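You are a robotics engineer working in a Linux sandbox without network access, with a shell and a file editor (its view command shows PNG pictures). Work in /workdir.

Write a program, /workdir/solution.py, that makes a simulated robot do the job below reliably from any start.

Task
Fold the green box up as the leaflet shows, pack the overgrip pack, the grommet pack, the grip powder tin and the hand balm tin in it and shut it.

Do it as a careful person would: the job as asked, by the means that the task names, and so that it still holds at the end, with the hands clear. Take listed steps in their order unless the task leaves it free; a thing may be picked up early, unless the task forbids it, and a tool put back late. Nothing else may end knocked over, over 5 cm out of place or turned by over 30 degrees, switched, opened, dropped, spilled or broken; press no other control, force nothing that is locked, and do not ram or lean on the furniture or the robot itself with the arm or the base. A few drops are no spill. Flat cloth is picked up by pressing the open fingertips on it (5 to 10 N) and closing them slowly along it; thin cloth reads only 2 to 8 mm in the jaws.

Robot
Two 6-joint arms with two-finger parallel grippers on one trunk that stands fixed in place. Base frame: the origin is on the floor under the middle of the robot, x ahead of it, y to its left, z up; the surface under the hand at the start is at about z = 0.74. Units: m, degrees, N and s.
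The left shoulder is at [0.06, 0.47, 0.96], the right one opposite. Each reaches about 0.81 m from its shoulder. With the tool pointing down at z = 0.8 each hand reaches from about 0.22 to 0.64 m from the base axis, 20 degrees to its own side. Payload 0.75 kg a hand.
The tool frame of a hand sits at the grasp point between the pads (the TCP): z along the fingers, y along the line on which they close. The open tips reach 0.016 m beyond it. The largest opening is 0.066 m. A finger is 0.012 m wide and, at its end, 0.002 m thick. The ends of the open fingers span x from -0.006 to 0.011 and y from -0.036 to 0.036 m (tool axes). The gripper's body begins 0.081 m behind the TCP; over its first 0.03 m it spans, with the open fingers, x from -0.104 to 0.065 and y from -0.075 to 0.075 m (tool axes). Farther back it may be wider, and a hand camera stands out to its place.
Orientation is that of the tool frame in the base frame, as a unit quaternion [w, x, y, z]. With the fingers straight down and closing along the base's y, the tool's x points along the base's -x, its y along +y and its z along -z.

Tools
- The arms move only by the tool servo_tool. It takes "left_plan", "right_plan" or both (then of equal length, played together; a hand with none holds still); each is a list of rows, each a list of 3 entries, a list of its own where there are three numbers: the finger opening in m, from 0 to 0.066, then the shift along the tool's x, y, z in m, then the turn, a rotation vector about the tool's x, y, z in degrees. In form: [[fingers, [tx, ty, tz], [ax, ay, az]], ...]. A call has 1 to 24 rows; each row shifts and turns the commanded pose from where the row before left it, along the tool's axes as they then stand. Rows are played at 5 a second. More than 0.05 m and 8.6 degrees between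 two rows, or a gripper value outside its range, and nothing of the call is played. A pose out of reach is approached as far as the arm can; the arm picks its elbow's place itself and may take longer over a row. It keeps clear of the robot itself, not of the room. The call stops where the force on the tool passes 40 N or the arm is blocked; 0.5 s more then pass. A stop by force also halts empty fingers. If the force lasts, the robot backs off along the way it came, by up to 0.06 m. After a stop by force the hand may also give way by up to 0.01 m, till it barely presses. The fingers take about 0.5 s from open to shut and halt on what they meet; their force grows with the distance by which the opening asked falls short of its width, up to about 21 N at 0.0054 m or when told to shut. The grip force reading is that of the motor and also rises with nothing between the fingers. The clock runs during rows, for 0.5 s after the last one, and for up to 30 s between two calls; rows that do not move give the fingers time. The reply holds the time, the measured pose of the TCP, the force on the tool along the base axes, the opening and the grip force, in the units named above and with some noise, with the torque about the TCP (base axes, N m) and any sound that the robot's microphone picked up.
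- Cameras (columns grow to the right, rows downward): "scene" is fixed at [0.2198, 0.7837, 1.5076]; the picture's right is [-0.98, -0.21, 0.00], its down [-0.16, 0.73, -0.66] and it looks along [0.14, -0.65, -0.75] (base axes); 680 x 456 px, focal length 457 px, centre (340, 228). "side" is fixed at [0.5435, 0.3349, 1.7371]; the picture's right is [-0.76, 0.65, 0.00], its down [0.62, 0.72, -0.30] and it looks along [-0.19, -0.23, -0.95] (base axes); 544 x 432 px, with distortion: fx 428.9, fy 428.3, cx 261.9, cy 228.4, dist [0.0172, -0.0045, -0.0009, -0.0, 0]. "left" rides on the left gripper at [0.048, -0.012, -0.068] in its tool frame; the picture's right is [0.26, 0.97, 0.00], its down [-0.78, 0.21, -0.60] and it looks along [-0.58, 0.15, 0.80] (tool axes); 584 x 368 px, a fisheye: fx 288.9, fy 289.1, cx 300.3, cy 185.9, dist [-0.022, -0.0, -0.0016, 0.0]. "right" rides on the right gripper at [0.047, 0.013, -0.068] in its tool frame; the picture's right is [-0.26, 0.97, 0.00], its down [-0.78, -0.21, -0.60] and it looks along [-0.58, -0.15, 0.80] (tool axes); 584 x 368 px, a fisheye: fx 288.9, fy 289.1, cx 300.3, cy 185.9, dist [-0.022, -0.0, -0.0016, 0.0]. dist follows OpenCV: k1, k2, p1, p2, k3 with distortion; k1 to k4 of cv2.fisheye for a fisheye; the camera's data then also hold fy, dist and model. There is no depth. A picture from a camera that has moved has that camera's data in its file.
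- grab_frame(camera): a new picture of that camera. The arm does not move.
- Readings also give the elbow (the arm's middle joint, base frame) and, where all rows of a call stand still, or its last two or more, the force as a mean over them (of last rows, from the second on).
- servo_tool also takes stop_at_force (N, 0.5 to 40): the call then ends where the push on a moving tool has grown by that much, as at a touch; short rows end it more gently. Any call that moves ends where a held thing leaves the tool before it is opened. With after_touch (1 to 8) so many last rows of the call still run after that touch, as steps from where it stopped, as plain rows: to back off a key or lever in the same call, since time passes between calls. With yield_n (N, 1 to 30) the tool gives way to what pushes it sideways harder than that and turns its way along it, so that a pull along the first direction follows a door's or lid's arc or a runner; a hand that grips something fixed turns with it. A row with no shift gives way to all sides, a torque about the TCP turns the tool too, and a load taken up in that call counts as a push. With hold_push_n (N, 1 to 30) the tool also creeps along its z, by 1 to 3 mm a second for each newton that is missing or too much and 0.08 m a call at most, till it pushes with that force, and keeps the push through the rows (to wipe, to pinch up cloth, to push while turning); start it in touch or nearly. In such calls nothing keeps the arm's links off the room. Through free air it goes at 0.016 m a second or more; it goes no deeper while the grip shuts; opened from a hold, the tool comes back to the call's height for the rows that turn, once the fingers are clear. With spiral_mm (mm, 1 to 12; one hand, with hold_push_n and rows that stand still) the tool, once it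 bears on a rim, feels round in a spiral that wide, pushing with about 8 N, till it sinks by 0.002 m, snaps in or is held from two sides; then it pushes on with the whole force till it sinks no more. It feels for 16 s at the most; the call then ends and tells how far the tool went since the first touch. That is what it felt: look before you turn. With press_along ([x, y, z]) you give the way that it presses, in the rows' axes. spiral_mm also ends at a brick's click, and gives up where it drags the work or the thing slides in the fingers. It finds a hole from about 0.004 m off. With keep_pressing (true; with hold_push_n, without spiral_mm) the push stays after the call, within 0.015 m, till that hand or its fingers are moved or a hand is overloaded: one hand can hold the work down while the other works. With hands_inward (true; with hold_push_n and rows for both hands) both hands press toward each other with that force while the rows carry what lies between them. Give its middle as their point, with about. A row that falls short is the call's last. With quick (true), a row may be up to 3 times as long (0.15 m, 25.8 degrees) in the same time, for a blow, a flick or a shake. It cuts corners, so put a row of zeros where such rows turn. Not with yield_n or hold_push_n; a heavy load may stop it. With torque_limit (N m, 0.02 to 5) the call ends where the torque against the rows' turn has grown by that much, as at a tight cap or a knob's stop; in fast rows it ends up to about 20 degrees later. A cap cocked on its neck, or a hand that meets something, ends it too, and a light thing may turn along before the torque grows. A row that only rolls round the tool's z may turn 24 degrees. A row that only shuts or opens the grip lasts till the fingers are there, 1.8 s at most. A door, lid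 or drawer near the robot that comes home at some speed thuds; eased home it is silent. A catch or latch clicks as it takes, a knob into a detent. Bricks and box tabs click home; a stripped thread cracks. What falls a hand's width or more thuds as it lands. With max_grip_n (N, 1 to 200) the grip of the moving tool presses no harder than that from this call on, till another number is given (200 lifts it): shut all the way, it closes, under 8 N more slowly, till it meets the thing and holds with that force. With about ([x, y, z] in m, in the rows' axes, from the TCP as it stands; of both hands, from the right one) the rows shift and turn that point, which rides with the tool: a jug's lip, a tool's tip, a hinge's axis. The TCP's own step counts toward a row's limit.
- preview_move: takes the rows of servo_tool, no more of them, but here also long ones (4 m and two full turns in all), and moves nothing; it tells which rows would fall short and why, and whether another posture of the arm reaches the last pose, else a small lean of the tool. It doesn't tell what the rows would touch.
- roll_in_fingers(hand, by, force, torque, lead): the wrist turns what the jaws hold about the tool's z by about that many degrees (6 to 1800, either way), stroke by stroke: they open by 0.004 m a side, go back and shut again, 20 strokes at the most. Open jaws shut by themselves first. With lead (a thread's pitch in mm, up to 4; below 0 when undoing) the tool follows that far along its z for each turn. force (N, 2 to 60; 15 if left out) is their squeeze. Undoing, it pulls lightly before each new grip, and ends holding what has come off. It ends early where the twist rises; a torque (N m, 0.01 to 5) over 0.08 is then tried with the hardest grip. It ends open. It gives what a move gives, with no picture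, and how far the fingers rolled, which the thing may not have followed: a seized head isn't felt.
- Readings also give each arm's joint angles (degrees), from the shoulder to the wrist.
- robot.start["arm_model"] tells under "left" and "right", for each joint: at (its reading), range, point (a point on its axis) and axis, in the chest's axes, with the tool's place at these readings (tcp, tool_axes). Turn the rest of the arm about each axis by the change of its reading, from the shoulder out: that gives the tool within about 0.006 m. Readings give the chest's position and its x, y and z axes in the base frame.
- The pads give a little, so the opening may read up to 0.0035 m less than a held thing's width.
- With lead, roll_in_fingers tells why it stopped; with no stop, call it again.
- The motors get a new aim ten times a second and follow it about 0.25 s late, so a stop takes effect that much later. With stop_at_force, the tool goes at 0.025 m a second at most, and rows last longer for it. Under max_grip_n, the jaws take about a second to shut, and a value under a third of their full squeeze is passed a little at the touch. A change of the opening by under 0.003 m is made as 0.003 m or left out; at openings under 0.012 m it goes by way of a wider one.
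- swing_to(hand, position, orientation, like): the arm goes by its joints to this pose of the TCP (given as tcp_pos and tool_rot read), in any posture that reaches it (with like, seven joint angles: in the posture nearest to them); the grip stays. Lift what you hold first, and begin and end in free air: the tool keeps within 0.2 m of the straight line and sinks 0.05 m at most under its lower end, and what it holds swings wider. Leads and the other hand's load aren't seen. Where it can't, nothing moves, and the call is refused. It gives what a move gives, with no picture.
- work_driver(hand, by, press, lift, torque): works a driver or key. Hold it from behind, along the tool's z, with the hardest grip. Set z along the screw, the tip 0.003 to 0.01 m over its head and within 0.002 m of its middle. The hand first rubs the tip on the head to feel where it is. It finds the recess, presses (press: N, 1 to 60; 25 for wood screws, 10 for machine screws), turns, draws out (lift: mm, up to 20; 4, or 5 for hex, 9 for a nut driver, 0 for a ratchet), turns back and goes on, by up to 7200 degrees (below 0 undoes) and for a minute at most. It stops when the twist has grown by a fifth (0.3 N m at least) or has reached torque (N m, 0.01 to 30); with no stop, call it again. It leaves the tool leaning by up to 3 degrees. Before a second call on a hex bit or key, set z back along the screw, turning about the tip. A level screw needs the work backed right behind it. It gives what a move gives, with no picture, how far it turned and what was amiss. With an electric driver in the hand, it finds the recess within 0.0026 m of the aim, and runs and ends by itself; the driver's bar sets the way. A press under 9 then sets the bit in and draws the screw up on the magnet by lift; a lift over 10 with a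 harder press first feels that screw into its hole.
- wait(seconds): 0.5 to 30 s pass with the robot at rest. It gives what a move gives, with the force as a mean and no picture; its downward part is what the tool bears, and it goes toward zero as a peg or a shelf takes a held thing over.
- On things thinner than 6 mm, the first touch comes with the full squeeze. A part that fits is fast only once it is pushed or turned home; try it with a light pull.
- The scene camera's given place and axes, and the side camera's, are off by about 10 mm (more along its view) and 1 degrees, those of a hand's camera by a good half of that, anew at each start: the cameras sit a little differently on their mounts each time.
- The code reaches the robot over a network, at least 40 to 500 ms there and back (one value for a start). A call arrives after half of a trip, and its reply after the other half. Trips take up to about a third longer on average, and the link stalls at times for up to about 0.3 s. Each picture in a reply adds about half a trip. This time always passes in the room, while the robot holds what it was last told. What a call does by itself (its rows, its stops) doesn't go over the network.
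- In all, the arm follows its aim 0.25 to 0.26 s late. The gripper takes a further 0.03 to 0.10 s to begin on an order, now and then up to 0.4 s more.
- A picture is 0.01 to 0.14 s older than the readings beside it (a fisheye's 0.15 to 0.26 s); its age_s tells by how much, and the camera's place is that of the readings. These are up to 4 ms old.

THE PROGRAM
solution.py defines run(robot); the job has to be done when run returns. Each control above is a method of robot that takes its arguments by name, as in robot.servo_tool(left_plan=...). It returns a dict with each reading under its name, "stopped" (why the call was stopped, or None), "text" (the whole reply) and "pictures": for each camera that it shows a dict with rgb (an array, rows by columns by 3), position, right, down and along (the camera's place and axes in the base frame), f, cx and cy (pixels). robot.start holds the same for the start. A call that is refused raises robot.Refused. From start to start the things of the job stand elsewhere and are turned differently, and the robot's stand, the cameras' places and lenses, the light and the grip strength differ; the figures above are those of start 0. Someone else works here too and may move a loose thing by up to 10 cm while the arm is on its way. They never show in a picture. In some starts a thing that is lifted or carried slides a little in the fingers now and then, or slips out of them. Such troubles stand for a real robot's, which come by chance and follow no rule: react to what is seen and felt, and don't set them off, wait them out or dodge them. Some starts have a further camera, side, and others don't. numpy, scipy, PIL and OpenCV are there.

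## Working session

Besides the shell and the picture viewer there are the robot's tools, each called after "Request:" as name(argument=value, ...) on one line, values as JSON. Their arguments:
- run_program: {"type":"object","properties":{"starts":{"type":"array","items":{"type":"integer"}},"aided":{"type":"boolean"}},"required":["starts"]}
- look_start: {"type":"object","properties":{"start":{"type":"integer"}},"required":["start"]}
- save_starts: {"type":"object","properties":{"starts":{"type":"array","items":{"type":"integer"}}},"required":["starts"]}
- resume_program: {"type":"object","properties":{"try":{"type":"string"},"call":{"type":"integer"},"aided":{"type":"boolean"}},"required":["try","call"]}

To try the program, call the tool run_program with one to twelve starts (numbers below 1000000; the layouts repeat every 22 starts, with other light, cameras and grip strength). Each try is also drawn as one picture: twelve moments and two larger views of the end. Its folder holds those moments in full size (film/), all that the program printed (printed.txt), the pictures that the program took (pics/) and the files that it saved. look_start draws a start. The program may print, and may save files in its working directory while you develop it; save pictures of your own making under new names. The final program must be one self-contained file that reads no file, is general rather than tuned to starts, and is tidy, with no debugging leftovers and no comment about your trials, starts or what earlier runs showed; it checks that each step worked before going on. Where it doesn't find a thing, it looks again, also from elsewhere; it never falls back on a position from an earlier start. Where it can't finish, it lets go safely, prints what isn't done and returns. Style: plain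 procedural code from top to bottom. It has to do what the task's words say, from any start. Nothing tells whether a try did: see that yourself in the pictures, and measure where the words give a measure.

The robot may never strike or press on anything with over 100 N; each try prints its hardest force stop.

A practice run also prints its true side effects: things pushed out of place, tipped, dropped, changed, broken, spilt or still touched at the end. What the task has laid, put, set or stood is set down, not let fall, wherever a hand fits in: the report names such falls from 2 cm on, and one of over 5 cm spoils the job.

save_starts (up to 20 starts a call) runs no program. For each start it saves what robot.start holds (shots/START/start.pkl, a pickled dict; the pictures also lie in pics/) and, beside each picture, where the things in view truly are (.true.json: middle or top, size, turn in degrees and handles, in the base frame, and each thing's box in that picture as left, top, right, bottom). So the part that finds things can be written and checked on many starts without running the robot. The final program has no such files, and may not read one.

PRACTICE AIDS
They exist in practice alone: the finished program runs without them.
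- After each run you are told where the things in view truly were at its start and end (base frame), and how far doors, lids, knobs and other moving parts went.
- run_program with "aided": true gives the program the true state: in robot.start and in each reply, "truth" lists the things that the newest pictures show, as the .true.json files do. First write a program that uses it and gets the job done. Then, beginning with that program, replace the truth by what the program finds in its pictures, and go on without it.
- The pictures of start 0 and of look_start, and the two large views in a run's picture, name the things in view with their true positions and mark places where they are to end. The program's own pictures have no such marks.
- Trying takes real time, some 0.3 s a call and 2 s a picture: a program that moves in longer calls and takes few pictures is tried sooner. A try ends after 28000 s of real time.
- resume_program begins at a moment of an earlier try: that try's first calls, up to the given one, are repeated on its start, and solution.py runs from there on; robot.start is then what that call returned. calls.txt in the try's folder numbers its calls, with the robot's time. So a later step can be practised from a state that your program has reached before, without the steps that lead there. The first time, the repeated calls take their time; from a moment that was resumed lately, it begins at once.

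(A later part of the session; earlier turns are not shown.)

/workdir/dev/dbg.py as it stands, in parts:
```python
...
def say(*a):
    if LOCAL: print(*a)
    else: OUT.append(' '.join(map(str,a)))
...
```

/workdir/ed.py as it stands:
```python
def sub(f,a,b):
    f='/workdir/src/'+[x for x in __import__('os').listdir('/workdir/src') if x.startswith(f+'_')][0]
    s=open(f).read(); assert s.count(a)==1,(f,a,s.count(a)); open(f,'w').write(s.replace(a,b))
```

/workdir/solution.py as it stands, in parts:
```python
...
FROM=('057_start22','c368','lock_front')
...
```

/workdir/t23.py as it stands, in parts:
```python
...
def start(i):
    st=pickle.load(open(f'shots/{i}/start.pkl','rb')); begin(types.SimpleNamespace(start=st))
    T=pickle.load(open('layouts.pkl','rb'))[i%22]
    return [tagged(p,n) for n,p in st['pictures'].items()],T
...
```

Request:
resume_program(try="057_start22", call=368, aided=true)

```text
start 22: the program ran to its end; ended at 798 s after 52 calls; force stops 0; side effects: none; picture: runs/059_start22/film.png
truly, at the start (base frame, m): green box middle [0.35, 0.233, 0.741], turned -27.0 degrees; overgrip pack middle [0.346, -0.09, 0.758], turned -2.0 degrees; green box inside top [0.35, 0.234, 0.743], turned -27.0 degrees; grommet pack middle [0.426, -0.092, 0.758], turned -2.0 degrees; grip powder tin middle [0.342, -0.195, 0.758], turned -2.0 degrees; hand balm tin middle [0.422, -0.197, 0.758], turned -2.0 degrees; goods board middle [0.383, -0.146, 0.746], turned -2.0 degrees; green box front wall middle [0.303, 0.141, 0.741], turned to -0.0 degrees (shut 90.0, open 0.0); green box wall top middle [0.289, 0.114, 0.741], turned to -0.0 degrees (shut 90.0, open 0.0); green box right front ear middle [0.404, 0.09, 0.741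], turned to -0.0 degrees (shut 90.0, open 0.0); green box inner wall middle [0.276, 0.088, 0.741], turned to -0.0 degrees (shut 90.0, open 0.0); green box right side middle [0.451, 0.182, 0.741], turned to -0.0 degrees (shut 90.0, open 0.0); green box left front ear middle [0.202, 0.193, 0.741], turned to -0.0 degrees (shut 90.0, open 0.0); green box left side middle [0.249, 0.284, 0.741], turned to -0.0 degrees (shut 90.0, open 0.0); box leaflet middle [0.64, 0.123, 0.873], turned -102.0 degrees; green box back wall middle [0.396, 0.325, 0.741], turned to -0.0 degrees (shut 90.0, open 0.0)
truly, at the end (base frame, m): green box middle [0.377, 0.107, 0.742], turned -9.0 degrees; overgrip pack middle [0.346, -0.09, 0.758], turned -2.0 degrees; green box inside top [0.378, 0.108, 0.743], turned -9.0 degrees; grommet pack middle [0.426, -0.092, 0.758], turned -2.0 degrees; grip powder tin middle [0.342, -0.195, 0.758], turned -2.0 degrees; hand balm tin middle [0.422, -0.197, 0.758], turned -2.0 degrees; green box wall top middle [0.366, 0.034, 0.795], turned to 78.4 degrees (shut 90.0, open 0.0); green box inner wall middle [0.366, 0.038, 0.77], turned to 100.7 degrees (shut 90.0, open 0.0); green box left side middle [0.291, 0.12, 0.768], turned to 88.8 degrees (shut 90.0, open 0.0); green box front wall middle [0.365, 0.031, 0.768], turned to 89.6 degrees (shut 90.0, open 0.0); green box left back ear middle [0.332, 0.19, 0.769], turned to 85.8 degrees (shut 90.0, open 0.0); green box left front ear middle [0.309, 0.043, 0.769], turned to 89.6 degrees (shut 90.0, open 0.0); green box right side middle [0.463, 0.093, 0.768], turned to 88.8 degrees (shut 90.0, open 0.0); green box right back ear middle [0.446, 0.172, 0.769], turned to 85.2 degrees (shut 90.0, open 0.0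); goods board middle [0.383, -0.146, 0.746], turned -2.0 degrees; green box back wall middle [0.394, 0.209, 0.742], turned to 0.1 degrees (shut 90.0, open 0.0)
truly, parts that move: green box front wall turns from 90 (shut) to 0 (open) degrees: -0 at the start, -0.1 to 91.3 on the way, 89.6 at the end; green box wall top turns from 90 (shut) to 0 (open) degrees: -0 at the start, -0 to 81 on the way, 78.4 at the end; green box right front ear turns from 90 (shut) to 0 (open) degrees: -0 at the start, -9.4 to 146.5 on the way, 89.6 at the end; green box inner wall turns from 90 (shut) to 0 (open) degrees: -0 at the start, -0 to 125 on the way, 100.7 at the end; green box right side turns from 90 (shut) to 0 (open) degrees: -0 at the start, -0 to 140.9 on the way, 88.8 at the end; green box left front ear turns from 90 (shut) to 0 (open) degrees: -0 at the start, -21.4 to 146.3 on the way, 89.6 at the end; green box left side turns from 90 (shut) to 0 (open) degrees: -0 at the start, -0 to 145.8 on the way, 88.8 at the end; green box back wall turns from 90 (shut) to 0 (open) degrees: -0 at the start, -0.5 to 0.2 on the way, 0.1 at the end
inner 368; lock_front 420; DONE
```

```bash
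cd /workdir && ls runs | tail -n 1 && ./lg $(ls runs | tail -n 1) | sed 's/\[/\n[/g'
```

```text
059_start22

[371] .: I=40 LS=86 RS=83 LFE=85 LBE=86 RFE=84 RBE=85 x=366 y=219 yaw=-10 |l miss -2,1,0 g0/22 F -10,4,9  
[372] .: |l miss -2,1,-0 g0/24 F 1,0,14  
[373] .: |l miss -2,1,-1 g0/23 F 8,-1,22  
[378] roof: F=91 T=6 I=51 LFE=95 RFE=93 |r miss 2,-2,0 g0/22 F -1,-14,7  
[379] .: I=54 LS=84 LFE=102 RFE=97 |r miss 2,-2,-1 g0/22 F -1,-20,7  
[380] .: T=8 I=62 LFE=100 |r miss 2,-3,-2 g0/22 F -1,-18,9  
[381] .: T=11 I=74 |r miss 2,-3,-1 g0/22 F -1,-15,10  
[382] roof: RFE=96 |r miss 1,-2,-1 g0/23 F -0,-12,8  
[385] .: I=78 LFE=92 RFE=91 |l miss -0,-0,2 g66/0 F -3,2,8  
[386] .: I=104 |l miss -1,-0,0 g63/0 F -3,2,7  
[387] .: I=108 y=214 |l miss -1,-1,-0 g41/0 F 11,-9,-1  
[387] both: |l miss -1,-1,-0 g41/0 F 11,-9,-1  
[389] .: I=112 |l miss -1,-4,5 g41/1 F 3,-5,10  
[390] STOP: I=119 LFE=90 RFE=90 stopped in row 3 (left hand): the held thing left the tool; the commanded pose is now the measured one  
[390] .: |l miss 0,0,0 g39/7 F 5,-4,-0 stopped in row 3 (left hand): the held thing left the tool; the commanded pose is now the measured one  
[391] .: T=15 I=121 RS=84 x=368 |l miss 3,-3,7 g34/9 F 2,-3,12  
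[392] .: T=20 x=370 |l miss 6,-3,10 g29/9 F -12,7,12  
[393] .: T=27 I=125 LS=86 RS=86 x=372 y=211 |l miss 8,-4,11 g22/6 F -13,9,10  
[394] .: T=36 |l miss 8,-4,11 g18/12 F -11,9,8  
[395] .: T=50 I=124 |l miss 8,-7,12 g11/20 F -3,1,9  
[396] .: T=57 I=122 LS=88 RS=88 y=213 |l miss 7,-5,11 g8/26 F -5,3,8  
[396] rolled: |l miss 7,-5,11 g8/26 F -5,3,8  
[405] press 19: T=64 I=114 x=377 y=196 |r miss -2,-2,1 g0/24 F -1,-5,19 |l miss 7,-3,7 g10/2 F -4,4,4  
[406] press 25: T=77 I=103 |r miss -2,-2,-0 g0/24 F -1,-9,23 |l miss 7,-4,7 g10/2 F -4,3,4  
[407] STOP: F=90 T=81 I=100 LS=89 RS=89 stopped in row 4 (left hand): the held thing left the tool; the commanded pose is now the measured one 
['click, click'] 
[408] press 30: |r miss -1,1,-1 g0/24 F -6,-22,23 |l miss 7,-3,7 g10/2 F -2,3,-1  
[420] look 0.95 err 0,-0,0: T=78 I=101 y=107  
```

```bash
cd /workdir; cat dev/l4.py; time ./lk 0.6,1,0.5,0 0.8,1,0.6,1 0.6,1.3,0.6,2 1.3,1,0.4,3
```

```text
def run(robot):
    local_begin(robot); search_table('board'); clear('right')
    r,f=eval(os.environ['R']); SIM.M[2]=.16/r**.5; SIM.M[1]=SIM.M[2]*r; SIM.M[0]=f; print('T/I',r,'M',SIM.M[:3]*1e3)
    if r>1.2: SIM.MT=SIM.M[1]
    for _ in range(3): place(clear_of_board(.37,.2,215),**eval(os.environ.get('C','dict(S=145,FE=150,BE=150)')),**eval(os.environ.get('D','{"T" if r<1 else "I":72}'))); TOLD.update({SHORT[n]:TRUTH[n]['now'] for n in SHORT if n in TRUTH})
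    lock_front()
## 0.6,1,0.5,0: roof: T=53 roof: both: g41 rolled: T=50 g3 SETBACK the inner wall is not down: roof: T=54 roof: both: g41 rolled: T=53 g3 SETBACK the inner wall is not down: roof: T=55 roof: both: g41 rolled: T=53 g3 SETBACK the inner wall is not down: roof: T=56 
## 0.8,1,0.6,1: roof: T=52 roof: both: g41 rolled: T=49 g3 SETBACK the inner wall is not down: roof: T=54 roof: both: g41 rolled: T=51 g3 SETBACK the inner wall is not down: roof: T=55 I=2 roof: both: g41 rolled: T=52 g3 SETBACK the inner wall is not down: roof: T=55 
## 0.6,1.3,0.6,2: roof: T=53 I=4 roof: both: g41 rolled: T=51 g3 SETBACK the inner wall is not down: roof: T=53 roof: both: g41 rolled: T=50 g3 SETBACK the inner wall is not down: roof: T=54 roof: both: g41 rolled: T=52 g3 SETBACK the inner wall is not down: roof: T=54 
## 1.3,1,0.4,3: roof: I=52 roof: both: T=-0 g41 rolled: I=50 g3 SETBACK the inner wall is not down: roof: I=53 roof: both: g41 rolled: I=51 g3 SETBACK the inner wall is not down: roof: I=54 roof: both: g41 rolled: I=53 g3 SETBACK the inner wall is not down: roof: I=55 
real	1m4.174s
user	2m2.620s
sys	0m0.227s
```

```bash
cd /workdir && HEAD=7 ./lk 0.6,.2,0.5,0 0.8,.25,0.6,1 0.6,.3,0.6,2 1.3,.25,0.4,3 0.6,.3,0.4,4 1,.3,0.4,5; grep -h -A1 "roof" runs/057_start{20,30,34,35,18}/out.txt | grep roof | cut -c1-120
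```

```text
## 0.6,.2,0.5,0: roof: F=79 T=68 I=4 roof: F=86 T=75 I=7 both: F=85 T=92 I=16 g41 rolled: F=89 T=93 I=69 g20 pinched: F=90 T=92 I=89 g9 [['heard: click, click']] H 28 
## 0.8,.25,0.6,1: roof: F=78 T=72 I=6 roof: F=86 I=10 both: F=84 T=89 I=22 g41 rolled: F=89 T=92 I=71 g20 SETBACK force: force pinched: I=32 g43 SETBACK force: force 
## 0.6,.3,0.6,2: roof: F=4 T=54 roof: both: g41 rolled: T=53 g3 SETBACK the inner wall is not down: roof: T=56 roof: 
## 1.3,.25,0.4,3: roof: F=90 T=7 I=57 roof: T=11 I=79 both: F=83 I=113 g41 rolled: F=77 T=56 I=127 tilt=2 g14 pinched: F=76 g14 pinched: g13 press 19: F=77 tilt=0 g14 
## 0.6,.3,0.4,4: roof: F=2 T=56 roof: both: g41 rolled: T=52 g3 SETBACK the inner wall is not down: roof: T=59 roof: 
## 1,.3,0.4,5: roof: F=86 T=10 I=59 roof: F=89 T=13 I=74 both: F=81 I=111 g41 rolled: F=90 T=54 I=126 g8 press 19: F=77 T=56 I=127 tilt=2 g15 press 25: g15 press 30: g15 
[368] roof: F=81 T=64 I=6 RS=85 RFE=88 |r miss 3,-2,-1 g0/16 F 1,-9,7  
[370] roof: F=91 LFE=96 RFE=97 |r miss 3,-4,-1 g0/16 F 0,-11,8  
[410] roof: F=87 T=52 I=8 LS=85 LFE=89 RFE=90 |r miss 1,1,-0 g0/21 F 1,-9,6  
[412] roof: F=91 T=65 I=11 LFE=100 RFE=99 |r miss 1,-3,-2 g0/20 F -0,-14,11  
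[413] roof: F=86 T=56 I=9 RS=83 LFE=90 RFE=90 |r miss 2,1,-1 g0/26 F 0,-11,7  
[415] roof: F=91 T=64 I=12 LFE=100 RFE=99 |r miss 1,-1,-2 g0/26 F -0,-12,10  
[380] roof: F=91 T=14 I=54 LS=85 RS=84 LFE=102 RFE=100 |r miss 2,-0,-2 g0/17 F -2,-15,8  
[382] roof: T=16 I=71 LFE=106 RFE=104 |r miss 3,-1,-2 g0/17 F -1,-12,9  
[426] roof: F=92 T=47 I=17 RS=84 LFE=108 RFE=106 |r miss -0,0,-4 g0/26 F -1,-13,8  
[428] roof: T=59 I=25 |r miss 1,0,-3 g0/26 F -2,-14,9  
```

```bash
cd /workdir && python - <<'E'
from ed import sub
sub('g','(91, inner + 10, 26, 4), (91, max(75, inner + 12), 26, 5)]','(91, inner + 10, 25, 4), (91, max(75, inner + 12), 25, 6)]')
E
cat > dev/noside.py <<'E'

_run=run
def run(robot):
    if int(robot.start['pictures']['scene']['rgb'].sum())%2 and not FROM:
        robot.start=dict(robot.start,pictures={k:v for k,v in robot.start['pictures'].items() if k!='side'}); say('[0] REACH no side camera')
    _run(robot)
E
EXTRA=dev/noside.py ./mk
```

```text
(no output)
```

Request:
run_program(starts=[100,101,102,103,104,105,106,107,108,109,110,111], aided=true)

```text
start 100: the program ran to its end; ended at 1627 s after 739 calls; force stops 2, the hardest at 42 N; side effects: none; picture: runs/060_start100/film.png
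truly, at the start (base frame, m): green box middle [0.463, 0.154, 0.741], turned 16.0 degrees; overgrip pack middle [0.544, -0.099, 0.758], turned -82.0 degrees; green box inside top [0.462, 0.156, 0.743], turned 16.0 degrees; grommet pack middle [0.555, -0.178, 0.758], turned -82.0 degrees; grip powder tin middle [0.44, -0.111, 0.758], turned -82.0 degrees; hand balm tin middle [0.451, -0.191, 0.758], turned -82.0 degrees; green box left side middle [0.354, 0.124, 0.741], turned to -0.0 degrees (shut 90.0, open 0.0); green box left back ear middle [0.326, 0.223, 0.741], turned to 0.0 degrees (shut 90.0, open 0.0); green box back wall middle [0.435, 0.254, 0.741], turned to -0.0 degrees (shut 90.0, open 0.0); green box left front ear middle [0.381, 0.025, 0.741], turned to -0.0 degrees (shut 90.0, open 0.0); green box front wall middle [0.49, 0.055, 0.741], turned to -0.0 degrees (shut 90.0, open 0.0); green box wall top middle [0.498, 0.026, 0.741], turned to -0.0 degrees (shut 90.0, open 0.0); green box right side middle [0.572, 0.185, 0.741], turned to -0.0 degrees (shut 90.0, open 0.0); green box left lid wing middle [0.31, 0.324, 0.741], turned to 0.0 degrees (shut 90.0, open 0.0); green box inner wall middle [0.506, -0.002, 0.741], turned to 0.0 degrees (shut 90.0, open 0.0); green box lid middle [0.409, 0.348, 0.741], turned to 0.0 degrees (shut 90.0, open 0.0)
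truly, at the end (base frame, m): green box middle [0.358, 0.088, 0.741], turned -5.0 degrees; overgrip pack middle [0.329, 0.12, 0.753], turned -95.0 degrees; green box inside top [0.358, 0.09, 0.743], turned -5.0 degrees; grommet pack middle [0.391, 0.116, 0.753], turned -95.0 degrees; grip powder tin middle [0.324, 0.065, 0.753], turned -26.0 degrees; hand balm tin middle [0.385, 0.06, 0.753], turned -26.0 degrees; green box wall top middle [0.352, 0.015, 0.795], turned to 86.4 degrees (shut 90.0, open 0.0); green box front wall middle [0.351, 0.011, 0.768], turned to 89.5 degrees (shut 90.0, open 0.0); green box lid middle [0.358, 0.094, 0.791], turned to 93.8 degrees (shut 90.0, open 0.0); goods board middle [0.495, -0.144, 0.746], turned -82.0 degrees; green box inner wall middle [0.352, 0.019, 0.769], turned to 92.8 degrees (shut 90.0, open 0.0); green box left front ear middle [0.295, 0.02, 0.767], turned to 89.6 degrees (shut 90.0, open 0.0); green box lid flap middle [0.352, 0.023, 0.766], turned to 86.1 degrees (shut 90.0, open 0.0); green box right front ear middle [0.409, 0.01, 0.768], turned to 89.6 degrees (shut 90.0, open 0.0); green box left lid wing middle [0.278, 0.098, 0.771], turned to 95.7 degrees (shut 90.0, open 0.0); green box left side middle [0.272, 0.095, 0.768], turned to 91.4 degrees (shut 90.0, open 0.0)
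truly, parts that move: green box left side turns from 90 (shut) to 0 (open) degrees: -0 at the start, -0 to 146.9 on the way, 91.4 at the end; green box left back ear turns from 90 (shut) to 0 (open) degrees: 0 at the start, -24.9 to 148.5 on the way, 89.6 at the end; green box back wall turns from 90 (shut) to 0 (open) degrees: -0 at the start, -0.6 to 90.5 on the way, 88.8 at the end; green box left front ear turns from 90 (shut) to 0 (open) degrees: -0 at the start, -24.6 to 145.2 on the way, 89.6 at the end; green box front wall turns from 90 (shut) to 0 (open) degrees: -0 at the start, -0.1 to 90.9 on the way, 89.5 at the end; green box wall top turns from 90 (shut) to 0 (open) degrees: -0 at the start, -0 to 97.3 on the way, 86.4 at the end; green box right side turns from 90 (shut) to 0 (open) degrees: -0 at the start, -0 to 145 on the way, 89.6 at the end; green box left lid wing turns from 90 (shut) to 0 (open) degrees: 0 at the start, 0 to 163.1 on the way, 95.7 at the end
survey 49; fold_sides 160; fold_ears 274; inner 356; lock_front 393; fold_lid_flaps 587; pack 690; shut_lid 739; DONE

start 101: the program ran to its end; ended at 1814 s after 919 calls; force stops 1, the hardest at 51 N; side effects: none; picture: runs/060_start101/film.png
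truly, at the start (base frame, m): green box middle [0.311, 0.163, 0.741], turned 20.0 degrees; overgrip pack middle [0.397, -0.21, 0.758], turned -159.0 degrees; green box inside top [0.31, 0.165, 0.743], turned 20.0 degrees; grommet pack middle [0.323, -0.238, 0.758], turned -159.0 degrees; grip powder tin middle [0.362, -0.111, 0.758], turned -159.0 degrees; hand balm tin middle [0.287, -0.14, 0.758], turned -159.0 degrees; goods board middle [0.342, -0.172, 0.746], turned -159.0 degrees; green box front wall middle [0.346, 0.066, 0.741], turned to -0.0 degrees (shut 90.0, open 0.0); green box wall top middle [0.356, 0.038, 0.741], turned to -0.0 degrees (shut 90.0, open 0.0); green box inner wall middle [0.366, 0.01, 0.741], turned to -0.0 degrees (shut 90.0, open 0.0); green box right side middle [0.417, 0.202, 0.741], turned to -0.0 degrees (shut 90.0, open 0.0); green box right front ear middle [0.452, 0.105, 0.741], turned to -0.0 degrees (shut 90.0, open 0.0); green box left side middle [0.204, 0.125, 0.741], turned to -0.0 degrees (shut 90.0, open 0.0); green box left front ear middle [0.239, 0.029, 0.741], turned to -0.0 degrees (shut 90.0, open 0.0); green box back wall middle [0.276, 0.26, 0.741], turned to -0.0 degrees (shut 90.0, open 0.0); red t-shirt middle [0.617, -0.344, 0.772], its own corners (two of the hem, then the upper outer ends) [[0.696, -0.34, 0.741], [0.624, -0.348, 0.741], [0.568, -0.246, 0.741], [0.672, -0.421, 0.741]], the middle of its top edge [0.533, -0.322, 0.745], 21% lying open
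truly, at the end (base frame, m): green box middle [0.366, 0.1, 0.741], turned -7.0 degrees; green box inside top [0.366, 0.102, 0.743], turned -7.0 degrees; goods board middle [0.342, -0.172, 0.746], turned -159.0 degrees; green box wall top middle [0.357, 0.027, 0.794], turned to 91.5 degrees (shut 90.0, open 0.0); green box lid middle [0.367, 0.107, 0.791], turned to 94.8 degrees (shut 90.0, open 0.0); green box front wall middle [0.357, 0.024, 0.768], turned to 89.5 degrees (shut 90.0, open 0.0); green box inner wall middle [0.358, 0.031, 0.768], turned to 87.8 degrees (shut 90.0, open 0.0); green box left lid wing middle [0.287, 0.115, 0.771], turned to 95.5 degrees (shut 90.0, open 0.0); green box left side middle [0.281, 0.111, 0.768], turned to 91.3 degrees (shut 90.0, open 0.0); green box lid flap middle [0.358, 0.036, 0.766], turned to 84.9 degrees (shut 90.0, open 0.0); green box back wall middle [0.375, 0.177, 0.768], turned to 87.8 degrees (shut 90.0, open 0.0); green box right side middle [0.452, 0.09, 0.768], turned to 89.7 degrees (shut 90.0, open 0.0); red t-shirt middle [0.617, -0.344, 0.772], its own corners (two of the hem, then the upper outer ends) [[0.696, -0.34, 0.741], [0.624, -0.348, 0.741], [0.568, -0.246, 0.741], [0.672, -0.421, 0.741]], the middle of its top edge [0.533, -0.322, 0.745], 21% lying open; box leaflet middle [0.649, 0.199, 0.873], turned -89.0 degrees
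truly, parts that move: green box front wall turns from 90 (shut) to 0 (open) degrees: -0 at the start, -1.5 to 90.8 on the way, 89.5 at the end; green box wall top turns from 90 (shut) to 0 (open) degrees: -0 at the start, -0 to 95.5 on the way, 91.5 at the end; green box inner wall turns from 90 (shut) to 0 (open) degrees: -0 at the start, -0 to 109.6 on the way, 87.8 at the end; green box right side turns from 90 (shut) to 0 (open) degrees: -0 at the start, -0 to 146.7 on the way, 89.7 at the end; green box right front ear turns from 90 (shut) to 0 (open) degrees: -0 at the start, -24.2 to 145.6 on the way, 89.6 at the end; green box left side turns from 90 (shut) to 0 (open) degrees: -0 at the start, -0 to 146.4 on the way, 91.3 at the end; green box left front ear turns from 90 (shut) to 0 (open) degrees: -0 at the start, -23 to 147.3 on the way, 89.6 at the end; green box back wall turns from 90 (shut) to 0 (open) degrees: -0 at the start, -0.9 to 90.1 on the way, 87.8 at the end
survey 56; fold_sides 215; fold_ears 339; inner 428; lock_front 470; fold_lid_flaps 729; pack 868; shut_lid 919; DONE

start 102: the program ran to its end; ended at 1488 s after 785 calls; force stops 0; side effects: none; picture: runs/060_start102/film.png
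truly, at the start (base frame, m): green box middle [0.373, 0.14, 0.741], turned 31.0 degrees; overgrip pack middle [0.417, -0.149, 0.758], turned -76.0 degrees; green box inside top [0.372, 0.141, 0.743], turned 31.0 degrees; grommet pack middle [0.437, -0.226, 0.758], turned -76.0 degrees; grip powder tin middle [0.315, -0.172, 0.758], turned -76.0 degrees; hand balm tin middle [0.334, -0.25, 0.758], turned -76.0 degrees; goods board middle [0.373, -0.199, 0.746], turned -76.0 degrees; green box left side middle [0.276, 0.081, 0.741], turned to -0.0 degrees (shut 90.0, open 0.0); green box left front ear middle [0.33, -0.007, 0.741], turned to -0.0 degrees (shut 90.0, open 0.0); green box front wall middle [0.426, 0.052, 0.741], turned to -0.0 degrees (shut 90.0, open 0.0); green box wall top middle [0.442, 0.026, 0.741], turned to -0.0 degrees (shut 90.0, open 0.0); green box left back ear middle [0.223, 0.168, 0.741], turned to 0.0 degrees (shut 90.0, open 0.0); green box back wall middle [0.319, 0.228, 0.741], turned to -0.0 degrees (shut 90.0, open 0.0); green box inner wall middle [0.457, 0.001, 0.741], turned to 0.0 degrees (shut 90.0, open 0.0); green box right side middle [0.469, 0.199, 0.741], turned to -0.0 degrees (shut 90.0, open 0.0); green box right front ear middle [0.522, 0.111, 0.741], turned to -0.0 degrees (shut 90.0, open 0.0)
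truly, at the end (base frame, m): green box middle [0.356, 0.107, 0.741], turned -8.0 degrees; green box inside top [0.357, 0.109, 0.743], turned -8.0 degrees; goods board middle [0.373, -0.199, 0.746], turned -76.0 degrees; green box lid middle [0.357, 0.114, 0.791], turned to 94.8 degrees (shut 90.0, open 0.0); green box wall top middle [0.346, 0.034, 0.795], turned to 81.7 degrees (shut 90.0, open 0.0); green box front wall middle [0.346, 0.031, 0.768], turned to 89.5 degrees (shut 90.0, open 0.0); green box left lid wing middle [0.278, 0.123, 0.771], turned to 94.7 degrees (shut 90.0, open 0.0); green box left side middle [0.271, 0.119, 0.768], turned to 91.4 degrees (shut 90.0, open 0.0); green box inner wall middle [0.347, 0.038, 0.769], turned to 97.5 degrees (shut 90.0, open 0.0); green box back wall middle [0.367, 0.184, 0.768], turned to 87.8 degrees (shut 90.0, open 0.0); green box right lid wing middle [0.437, 0.1, 0.771], turned to 93.1 degrees (shut 90.0, open 0.0); green box right side middle [0.442, 0.095, 0.768], turned to 89.7 degrees (shut 90.0, open 0.0); red t-shirt middle [0.617, -0.344, 0.772], its own corners (two of the hem, then the upper outer ends) [[0.696, -0.339, 0.741], [0.624, -0.348, 0.741], [0.568, -0.246, 0.741], [0.672, -0.421, 0.741]], the middle of its top edge [0.533, -0.322, 0.745], 21% lying open; box leaflet middle [0.687, 0.151, 0.873], turned -97.0 degrees
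truly, parts that move: green box left side turns from 90 (shut) to 0 (open) degrees: -0 at the start, -0 to 146.6 on the way, 91.4 at the end; green box left front ear turns from 90 (shut) to 0 (open) degrees: -0 at the start, -23.6 to 148.2 on the way, 89.6 at the end; green box front wall turns from 90 (shut) to 0 (open) degrees: -0 at the start, -0.3 to 91.6 on the way, 89.5 at the end; green box wall top turns from 90 (shut) to 0 (open) degrees: -0 at the start, -0.3 to 83.7 on the way, 81.7 at the end; green box left back ear turns from 90 (shut) to 0 (open) degrees: 0 at the start, -23.9 to 148.2 on the way, 89.5 at the end; green box back wall turns from 90 (shut) to 0 (open) degrees: -0 at the start, -1.3 to 89.5 on the way, 87.8 at the end; green box inner wall turns from 90 (shut) to 0 (open) degrees: 0 at the start, 0 to 123.9 on the way, 97.5 at the end; green box right side turns from 90 (shut) to 0 (open) degrees: -0 at the start, -0 to 144.2 on the way, 89.7 at the end
survey 50; fold_sides 169; fold_ears 293; inner 383; lock_front 424; fold_lid_flaps 616; pack 734; shut_lid 785; DONE

start 103: the program ran to its end; ended at 1613 s after 722 calls; force stops 0; side effects: none; picture: runs/060_start103/film.png
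truly, at the start (base frame, m): green box middle [0.402, 0.158, 0.741], turned 29.0 degrees; overgrip pack middle [0.31, -0.195, 0.758], turned 95.0 degrees; green box inside top [0.401, 0.159, 0.743], turned 29.0 degrees; grommet pack middle [0.303, -0.115, 0.758], turned 95.0 degrees; grip powder tin middle [0.415, -0.187, 0.758], turned 95.0 degrees; hand balm tin middle [0.408, -0.107, 0.758], turned 95.0 degrees; green box left side middle [0.303, 0.103, 0.741], turned to -0.0 degrees (shut 90.0, open 0.0); green box left back ear middle [0.253, 0.193, 0.741], turned to 0.0 degrees (shut 90.0, open 0.0); green box back wall middle [0.352, 0.248, 0.741], turned to -0.0 degrees (shut 90.0, open 0.0); green box left front ear middle [0.353, 0.013, 0.741], turned to -0.0 degrees (shut 90.0, open 0.0); green box front wall middle [0.452, 0.068, 0.741], turned to -0.0 degrees (shut 90.0, open 0.0); goods board middle [0.362, -0.152, 0.746], turned 95.0 degrees; green box wall top middle [0.467, 0.042, 0.741], turned to -0.0 degrees (shut 90.0, open 0.0); green box right side middle [0.501, 0.213, 0.741], turned to -0.0 degrees (shut 90.0, open 0.0); green box inner wall middle [0.481, 0.016, 0.741], turned to -0.0 degrees (shut 90.0, open 0.0); green box left lid wing middle [0.213, 0.287, 0.741], turned to 0.0 degrees (shut 90.0, open 0.0)
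truly, at the end (base frame, m): green box middle [0.369, 0.098, 0.741], turned -7.0 degrees; overgrip pack middle [0.342, 0.134, 0.753], turned 83.0 degrees; green box inside top [0.369, 0.1, 0.743], turned -7.0 degrees; grommet pack middle [0.399, 0.126, 0.753], turned 83.0 degrees; grip powder tin middle [0.332, 0.075, 0.753], turned 149.0 degrees; hand balm tin middle [0.392, 0.07, 0.753], turned 118.0 degrees; goods board middle [0.362, -0.152, 0.746], turned 95.0 degrees; green box wall top middle [0.36, 0.025, 0.795], turned to 79.1 degrees (shut 90.0, open 0.0); green box lid middle [0.37, 0.105, 0.791], turned to 94.8 degrees (shut 90.0, open 0.0); green box front wall middle [0.36, 0.022, 0.768], turned to 89.6 degrees (shut 90.0, open 0.0); green box inner wall middle [0.361, 0.029, 0.77], turned to 100.0 degrees (shut 90.0, open 0.0); green box left front ear middle [0.304, 0.032, 0.767], turned to 89.6 degrees (shut 90.0, open 0.0); green box left lid wing middle [0.29, 0.112, 0.771], turned to 94.8 degrees (shut 90.0, open 0.0); green box lid flap middle [0.361, 0.033, 0.766], turned to 85.0 degrees (shut 90.0, open 0.0); green box right front ear middle [0.417, 0.018, 0.768], turned to 89.6 degrees (shut 90.0, open 0.0); green box left side middle [0.284, 0.108, 0.768], turned to 91.3 degrees (shut 90.0, open 0.0)
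truly, parts that move: green box left side turns from 90 (shut) to 0 (open) degrees: -0 at the start, -0 to 146.2 on the way, 91.3 at the end; green box left back ear turns from 90 (shut) to 0 (open) degrees: 0 at the start, -22.6 to 148.2 on the way, 89.5 at the end; green box back wall turns from 90 (shut) to 0 (open) degrees: -0 at the start, -1 to 90.4 on the way, 87.8 at the end; green box left front ear turns from 90 (shut) to 0 (open) degrees: -0 at the start, -22.3 to 146.3 on the way, 89.6 at the end; green box front wall turns from 90 (shut) to 0 (open) degrees: -0 at the start, -0.1 to 90.8 on the way, 89.6 at the end; green box wall top turns from 90 (shut) to 0 (open) degrees: -0 at the start, -0 to 81.1 on the way, 79.1 at the end; green box right side turns from 90 (shut) to 0 (open) degrees: -0 at the start, -0 to 143.5 on the way, 89.7 at the end; green box inner wall turns from 90 (shut) to 0 (open) degrees: -0 at the start, -0 to 121.4 on the way, 100 at the end
survey 49; fold_sides 179; fold_ears 293; inner 376; lock_front 415; fold_lid_flaps 569; pack 673; shut_lid 722; DONE

start 104: the program ran to its end; ended at 1681 s after 763 calls; force stops 1, the hardest at 42 N; side effects: none; picture: runs/060_start104/film.png
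truly, at the start (base frame, m): green box middle [0.437, 0.129, 0.741], turned 19.0 degrees; overgrip pack middle [0.36, -0.214, 0.758], turned 8.0 degrees; green box inside top [0.436, 0.13, 0.743], turned 19.0 degrees; grommet pack middle [0.439, -0.203, 0.758], turned 8.0 degrees; grip powder tin middle [0.373, -0.318, 0.758], turned 8.0 degrees; hand balm tin middle [0.453, -0.307, 0.758], turned 8.0 degrees; goods board middle [0.406, -0.263, 0.746], turned 8.0 degrees; green box left side middle [0.33, 0.092, 0.741], turned to -0.0 degrees (shut 90.0, open 0.0); green box left front ear middle [0.363, -0.005, 0.741], turned to -0.0 degrees (shut 90.0, open 0.0); green box front wall middle [0.47, 0.031, 0.741], turned to -0.0 degrees (shut 90.0, open 0.0); green box left back ear middle [0.297, 0.189, 0.741], turned to 0.0 degrees (shut 90.0, open 0.0); green box wall top middle [0.48, 0.003, 0.741], turned to -0.0 degrees (shut 90.0, open 0.0); green box back wall middle [0.403, 0.226, 0.741], turned to -0.0 degrees (shut 90.0, open 0.0); green box inner wall middle [0.49, -0.025, 0.741], turned to 0.0 degrees (shut 90.0, open 0.0); green box right side middle [0.544, 0.165, 0.741], turned to -0.0 degrees (shut 90.0, open 0.0); green box right front ear middle [0.577, 0.068, 0.741], turned to -0.0 degrees (shut 90.0, open 0.0)
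truly, at the end (base frame, m): green box middle [0.369, 0.098, 0.741], turned -8.0 degrees; overgrip pack middle [0.346, 0.134, 0.753], turned 82.0 degrees; green box inside top [0.369, 0.1, 0.743], turned -8.0 degrees; grommet pack middle [0.402, 0.127, 0.753], turned 83.0 degrees; grip powder tin middle [0.337, 0.078, 0.753], turned 61.0 degrees; hand balm tin middle [0.396, 0.073, 0.753], turned 60.0 degrees; goods board middle [0.406, -0.263, 0.746], turned 8.0 degrees; green box wall top middle [0.359, 0.025, 0.795], turned to 89.0 degrees (shut 90.0, open 0.0); green box lid middle [0.37, 0.105, 0.791], turned to 94.8 degrees (shut 90.0, open 0.0); green box front wall middle [0.359, 0.022, 0.768], turned to 89.5 degrees (shut 90.0, open 0.0); green box inner wall middle [0.36, 0.029, 0.768], turned to 90.2 degrees (shut 90.0, open 0.0); green box left lid wing middle [0.29, 0.113, 0.771], turned to 95.6 degrees (shut 90.0, open 0.0); green box left front ear middle [0.303, 0.033, 0.767], turned to 89.6 degrees (shut 90.0, open 0.0); green box left side middle [0.284, 0.109, 0.768], turned to 91.4 degrees (shut 90.0, open 0.0); green box right front ear middle [0.416, 0.018, 0.768], turned to 89.6 degrees (shut 90.0, open 0.0); green box lid flap middle [0.36, 0.033, 0.766], turned to 85.0 degrees (shut 90.0, open 0.0)
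truly, parts that move: green box left side turns from 90 (shut) to 0 (open) degrees: -0 at the start, -0 to 146.8 on the way, 91.4 at the end; green box left front ear turns from 90 (shut) to 0 (open) degrees: -0 at the start, -24.2 to 145.8 on the way, 89.6 at the end; green box front wall turns from 90 (shut) to 0 (open) degrees: -0 at the start, -2.5 to 90.7 on the way, 89.5 at the end; green box left back ear turns from 90 (shut) to 0 (open) degrees: 0 at the start, -24.5 to 150.8 on the way, 89.5 at the end; green box wall top turns from 90 (shut) to 0 (open) degrees: -0 at the start, -0 to 96.9 on the way, 89 at the end; green box back wall turns from 90 (shut) to 0 (open) degrees: -0 at the start, -1.3 to 90.4 on the way, 87.9 at the end; green box inner wall turns from 90 (shut) to 0 (open) degrees: 0 at the start, -0.1 to 109.7 on the way, 90.2 at the end; green box right side turns from 90 (shut) to 0 (open) degrees: -0 at the start, -0 to 145.5 on the way, 89.7 at the end
survey 49; fold_sides 179; fold_ears 284; inner 364; lock_front 405; fold_lid_flaps 600; pack 714; shut_lid 763; DONE

start 105: the program ran to its end; ended at 1479 s after 753 calls; force stops 0; side effects: none; picture: runs/060_start105/film.png
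truly, at the start (base frame, m): green box middle [0.393, 0.269, 0.741], turned 25.0 degrees; overgrip pack middle [0.364, -0.057, 0.758], turned 5.0 degrees; green box inside top [0.392, 0.27, 0.743], turned 25.0 degrees; grommet pack middle [0.444, -0.049, 0.758], turned 5.0 degrees; grip powder tin middle [0.372, -0.161, 0.758], turned 5.0 degrees; hand balm tin middle [0.451, -0.154, 0.758], turned 5.0 degrees; goods board middle [0.407, -0.108, 0.746], turned 5.0 degrees; green box left front ear middle [0.335, 0.128, 0.741], turned to -0.0 degrees (shut 90.0, open 0.0); green box left side middle [0.291, 0.22, 0.741], turned to -0.0 degrees (shut 90.0, open 0.0); green box front wall middle [0.437, 0.176, 0.741], turned to -0.0 degrees (shut 90.0, open 0.0); green box wall top middle [0.45, 0.149, 0.741], turned to -0.0 degrees (shut 90.0, open 0.0); green box inner wall middle [0.463, 0.122, 0.741], turned to -0.0 degrees (shut 90.0, open 0.0); green box left back ear middle [0.247, 0.313, 0.741], turned to 0.0 degrees (shut 90.0, open 0.0); green box back wall middle [0.349, 0.362, 0.741], turned to -0.0 degrees (shut 90.0, open 0.0); green box right front ear middle [0.539, 0.225, 0.741], turned to -0.0 degrees (shut 90.0, open 0.0); green box right side middle [0.495, 0.317, 0.741], turned to -0.0 degrees (shut 90.0, open 0.0)
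truly, at the end (base frame, m): green box middle [0.359, 0.101, 0.741], turned -4.0 degrees; overgrip pack middle [0.331, 0.133, 0.753], turned 86.0 degrees; green box inside top [0.359, 0.103, 0.743], turned -4.0 degrees; grommet pack middle [0.388, 0.13, 0.753], turned 86.0 degrees; grip powder tin middle [0.324, 0.078, 0.753], turned 60.0 degrees; hand balm tin middle [0.385, 0.081, 0.753], turned 59.0 degrees; goods board middle [0.407, -0.108, 0.746], turned 5.0 degrees; green box wall top middle [0.353, 0.028, 0.795], turned to 78.5 degrees (shut 90.0, open 0.0); green box lid middle [0.359, 0.108, 0.791], turned to 94.8 degrees (shut 90.0, open 0.0); green box front wall middle [0.353, 0.025, 0.768], turned to 89.6 degrees (shut 90.0, open 0.0); green box inner wall middle [0.353, 0.032, 0.77], turned to 100.6 degrees (shut 90.0, open 0.0); green box left front ear middle [0.297, 0.032, 0.767], turned to 89.6 degrees (shut 90.0, open 0.0); green box left lid wing middle [0.279, 0.112, 0.771], turned to 95.9 degrees (shut 90.0, open 0.0); green box lid flap middle [0.354, 0.036, 0.766], turned to 85.0 degrees (shut 90.0, open 0.0); green box right front ear middle [0.41, 0.024, 0.768], turned to 89.6 degrees (shut 90.0, open 0.0); green box left side middle [0.273, 0.108, 0.768], turned to 91.4 degrees (shut 90.0, open 0.0)
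truly, parts that move: green box left front ear turns from 90 (shut) to 0 (open) degrees: -0 at the start, -25.9 to 146.7 on the way, 89.6 at the end; green box left side turns from 90 (shut) to 0 (open) degrees: -0 at the start, -0 to 147.4 on the way, 91.4 at the end; green box front wall turns from 90 (shut) to 0 (open) degrees: -0 at the start, -2.9 to 91.6 on the way, 89.6 at the end; green box wall top turns from 90 (shut) to 0 (open) degrees: -0 at the start, -0.1 to 80.3 on the way, 78.5 at the end; green box inner wall turns from 90 (shut) to 0 (open) degrees: -0 at the start, -0 to 117.5 on the way, 100.6 at the end; green box left back ear turns from 90 (shut) to 0 (open) degrees: 0 at the start, -26.2 to 148.6 on the way, 89.5 at the end; green box back wall turns from 90 (shut) to 0 (open) degrees: -0 at the start, -0.3 to 90.1 on the way, 87.8 at the end; green box right front ear turns from 90 (shut) to 0 (open) degrees: -0 at the start, -22.9 to 145.8 on the way, 89.6 at the end
survey 49; fold_sides 186; fold_ears 309; inner 400; lock_front 436; fold_lid_flaps 590; pack 704; shut_lid 753; DONE

start 106: the program ran to its end; ended at 795 s after 380 calls; force stops 0; side effects: none; picture: runs/060_start106/film.png
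truly, at the start (base frame, m): green box middle [0.328, 0.17, 0.741], turned -13.0 degrees; overgrip pack middle [0.546, -0.14, 0.758], turned -101.0 degrees; green box inside top [0.329, 0.172, 0.743], turned -13.0 degrees; grommet pack middle [0.531, -0.219, 0.758], turned -101.0 degrees; grip powder tin middle [0.444, -0.118, 0.758], turned -101.0 degrees; hand balm tin middle [0.428, -0.197, 0.758], turned -101.0 degrees; green box front wall middle [0.305, 0.069, 0.741], turned to -0.0 degrees (shut 90.0, open 0.0); green box wall top middle [0.298, 0.04, 0.741], turned to -0.0 degrees (shut 90.0, open 0.0); green box right front ear middle [0.415, 0.044, 0.741], turned to -0.0 degrees (shut 90.0, open 0.0); green box inner wall middle [0.291, 0.012, 0.741], turned to -0.0 degrees (shut 90.0, open 0.0); green box right side middle [0.438, 0.144, 0.741], turned to -0.0 degrees (shut 90.0, open 0.0); green box left front ear middle [0.195, 0.096, 0.741], turned to -0.0 degrees (shut 90.0, open 0.0); green box left side middle [0.218, 0.196, 0.741], turned to -0.0 degrees (shut 90.0, open 0.0); green box back wall middle [0.352, 0.27, 0.741], turned to -0.0 degrees (shut 90.0, open 0.0); green box right back ear middle [0.462, 0.244, 0.741], turned to 0.0 degrees (shut 90.0, open 0.0); goods board middle [0.485, -0.167, 0.746], turned -101.0 degrees
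truly, at the end (base frame, m): green box middle [0.387, 0.191, 0.742], turned -10.0 degrees; overgrip pack middle [0.546, -0.14, 0.758], turned -101.0 degrees; green box inside top [0.387, 0.193, 0.743], turned -10.0 degrees; grommet pack middle [0.531, -0.219, 0.758], turned -101.0 degrees; grip powder tin middle [0.444, -0.118, 0.758], turned -101.0 degrees; hand balm tin middle [0.428, -0.197, 0.758], turned -101.0 degrees; green box left side middle [0.289, 0.209, 0.765], turned to 60.1 degrees (shut 90.0, open 0.0); green box left front ear middle [0.271, 0.108, 0.765], turned to 0.4 degrees (shut 90.0, open 0.0); green box left back ear middle [0.307, 0.31, 0.765], turned to 0.4 degrees (shut 90.0, open 0.0); green box front wall middle [0.369, 0.09, 0.742], turned to 0.1 degrees (shut 90.0, open 0.0); green box back wall middle [0.405, 0.293, 0.742], turned to 0.0 degrees (shut 90.0, open 0.0); green box wall top middle [0.363, 0.06, 0.742], turned to -0.1 degrees (shut 90.0, open 0.0); green box right side middle [0.475, 0.176, 0.768], turned to 83.7 degrees (shut 90.0, open 0.0); green box inner wall middle [0.358, 0.031, 0.742], turned to -0.0 degrees (shut 90.0, open 0.0); green box right front ear middle [0.458, 0.074, 0.768], turned to -3.2 degrees (shut 90.0, open 0.0); green box right back ear middle [0.495, 0.276, 0.768], turned to -3.6 degrees (shut 90.0, open 0.0)
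truly, parts that move: green box front wall turns from 90 (shut) to 0 (open) degrees: -0 at the start, -0 to 0.7 on the way, 0.1 at the end; green box wall top turns from 90 (shut) to 0 (open) degrees: -0 at the start, -0.1 to -0 on the way, -0.1 at the end; green box right front ear turns from 90 (shut) to 0 (open) degrees: -0 at the start, -16.3 to -0 on the way, -3.2 at the end; green box inner wall turns from 90 (shut) to 0 (open) degrees: -0 at the start, -0 to -0 on the way, -0 at the end; green box right side turns from 90 (shut) to 0 (open) degrees: -0 at the start, -0 to 143.8 on the way, 83.7 at the end; green box left front ear turns from 90 (shut) to 0 (open) degrees: -0 at the start, -0 to 0.6 on the way, 0.4 at the end; green box left side turns from 90 (shut) to 0 (open) degrees: -0 at the start, -0 to 109 on the way, 60.1 at the end; green box back wall turns from 90 (shut) to 0 (open) degrees: -0 at the start, -0 to 0.3 on the way, 0 at the end
survey 49; 50, FOR_SIDES)
    ~~~~^^^^^^^^^^^^^^^^^^^^^^^^^^^^^^^^^
  File "solution.py", line 1031, in fold
    raise RuntimeError(f"the {crease} does not come up")
RuntimeError: the left side does not come up

start 107: the program ran to its end; ended at 1691 s after 762 calls; force stops 2, the hardest at 40 N; side effects: none; picture: runs/060_start107/film.png
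truly, at the start (base frame, m): green box middle [0.356, 0.1, 0.741], turned 16.0 degrees; overgrip pack middle [0.39, -0.296, 0.758], turned -159.0 degrees; green box inside top [0.355, 0.102, 0.743], turned 16.0 degrees; grommet pack middle [0.316, -0.325, 0.758], turned -159.0 degrees; grip powder tin middle [0.354, -0.198, 0.758], turned -159.0 degrees; hand balm tin middle [0.279, -0.227, 0.758], turned -159.0 degrees; green box left side middle [0.247, 0.069, 0.741], turned to -0.0 degrees (shut 90.0, open 0.0); green box left front ear middle [0.276, -0.03, 0.741], turned to -0.0 degrees (shut 90.0, open 0.0); green box front wall middle [0.384, 0.001, 0.741], turned to -0.0 degrees (shut 90.0, open 0.0); green box wall top middle [0.393, -0.028, 0.741], turned to -0.0 degrees (shut 90.0, open 0.0); green box left back ear middle [0.218, 0.167, 0.741], turned to 0.0 degrees (shut 90.0, open 0.0); goods board middle [0.335, -0.259, 0.746], turned -159.0 degrees; green box inner wall middle [0.401, -0.056, 0.741], turned to -0.0 degrees (shut 90.0, open 0.0); green box back wall middle [0.327, 0.199, 0.741], turned to -0.0 degrees (shut 90.0, open 0.0); green box right side middle [0.464, 0.132, 0.741], turned to -0.0 degrees (shut 90.0, open 0.0); green box right front ear middle [0.493, 0.033, 0.741], turned to -0.0 degrees (shut 90.0, open 0.0)
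truly, at the end (base frame, m): green box middle [0.353, 0.101, 0.741], turned -7.0 degrees; green box inside top [0.353, 0.103, 0.743], turned -7.0 degrees; goods board middle [0.335, -0.259, 0.746], turned -159.0 degrees; green box lid middle [0.354, 0.108, 0.791], turned to 94.4 degrees (shut 90.0, open 0.0); green box wall top middle [0.344, 0.028, 0.795], turned to 78.9 degrees (shut 90.0, open 0.0); green box front wall middle [0.344, 0.025, 0.768], turned to 89.6 degrees (shut 90.0, open 0.0); green box left lid wing middle [0.274, 0.115, 0.771], turned to 95.7 degrees (shut 90.0, open 0.0); green box inner wall middle [0.345, 0.032, 0.77], turned to 100.2 degrees (shut 90.0, open 0.0); green box left side middle [0.268, 0.111, 0.768], turned to 91.0 degrees (shut 90.0, open 0.0); green box lid flap middle [0.345, 0.036, 0.766], turned to 85.4 degrees (shut 90.0, open 0.0); green box back wall middle [0.363, 0.178, 0.768], turned to 88.1 degrees (shut 90.0, open 0.0); green box right lid wing middle [0.433, 0.096, 0.771], turned to 94.5 degrees (shut 90.0, open 0.0); green box right side middle [0.439, 0.09, 0.768], turned to 89.7 degrees (shut 90.0, open 0.0); red t-shirt middle [0.667, -0.394, 0.772], its own corners (two of the hem, then the upper outer ends) [[0.746, -0.39, 0.741], [0.674, -0.398, 0.741], [0.618, -0.296, 0.741], [0.722, -0.471, 0.741]], the middle of its top edge [0.583, -0.372, 0.745], 21% lying open; box leaflet middle [0.684, 0.231, 0.873], turned -76.0 degrees
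truly, parts that move: green box left side turns from 90 (shut) to 0 (open) degrees: -0 at the start, -0 to 146.7 on the way, 91 at the end; green box left front ear turns from 90 (shut) to 0 (open) degrees: -0 at the start, -23.9 to 147.2 on the way, 89.6 at the end; green box front wall turns from 90 (shut) to 0 (open) degrees: -0 at the start, -0.1 to 92.2 on the way, 89.6 at the end; green box wall top turns from 90 (shut) to 0 (open) degrees: -0 at the start, -0 to 80.8 on the way, 78.9 at the end; green box left back ear turns from 90 (shut) to 0 (open) degrees: 0 at the start, -24.2 to 148.5 on the way, 89.5 at the end; green box inner wall turns from 90 (shut) to 0 (open) degrees: -0 at the start, -0.1 to 124.4 on the way, 100.2 at the end; green box back wall turns from 90 (shut) to 0 (open) degrees: -0 at the start, -1.2 to 90.4 on the way, 88.1 at the end; green box right side turns from 90 (shut) to 0 (open) degrees: -0 at the start, -0 to 145 on the way, 89.7 at the end
survey 50; fold_sides 159; fold_ears 293; inner 337; lock_front 377; fold_lid_flaps 593; pack 711; shut_lid 762; DONE

start 108: the program ran to its end; ended at 1493 s after 796 calls; force stops 0; side effects: none; picture: runs/060_start108/film.png
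truly, at the start (base frame, m): green box middle [0.406, 0.143, 0.741], turned 14.0 degrees; overgrip pack middle [0.295, -0.122, 0.758], turned -4.0 degrees; green box inside top [0.405, 0.145, 0.743], turned 14.0 degrees; grommet pack middle [0.375, -0.127, 0.758], turned -4.0 degrees; grip powder tin middle [0.286, -0.226, 0.758], turned -4.0 degrees; hand balm tin middle [0.366, -0.232, 0.758], turned -4.0 degrees; green box left side middle [0.296, 0.115, 0.741], turned to -0.0 degrees (shut 90.0, open 0.0); green box left front ear middle [0.322, 0.015, 0.741], turned to -0.0 degrees (shut 90.0, open 0.0); green box front wall middle [0.431, 0.043, 0.741], turned to -0.0 degrees (shut 90.0, open 0.0); green box wall top middle [0.439, 0.014, 0.741], turned to -0.0 degrees (shut 90.0, open 0.0); green box left back ear middle [0.27, 0.214, 0.741], turned to 0.0 degrees (shut 90.0, open 0.0); green box back wall middle [0.38, 0.243, 0.741], turned to -0.0 degrees (shut 90.0, open 0.0); green box inner wall middle [0.446, -0.014, 0.741], turned to -0.0 degrees (shut 90.0, open 0.0); goods board middle [0.329, -0.179, 0.746], turned -4.0 degrees; green box right side middle [0.515, 0.171, 0.741], turned to -0.0 degrees (shut 90.0, open 0.0); green box right front ear middle [0.541, 0.072, 0.741], turned to -0.0 degrees (shut 90.0, open 0.0)
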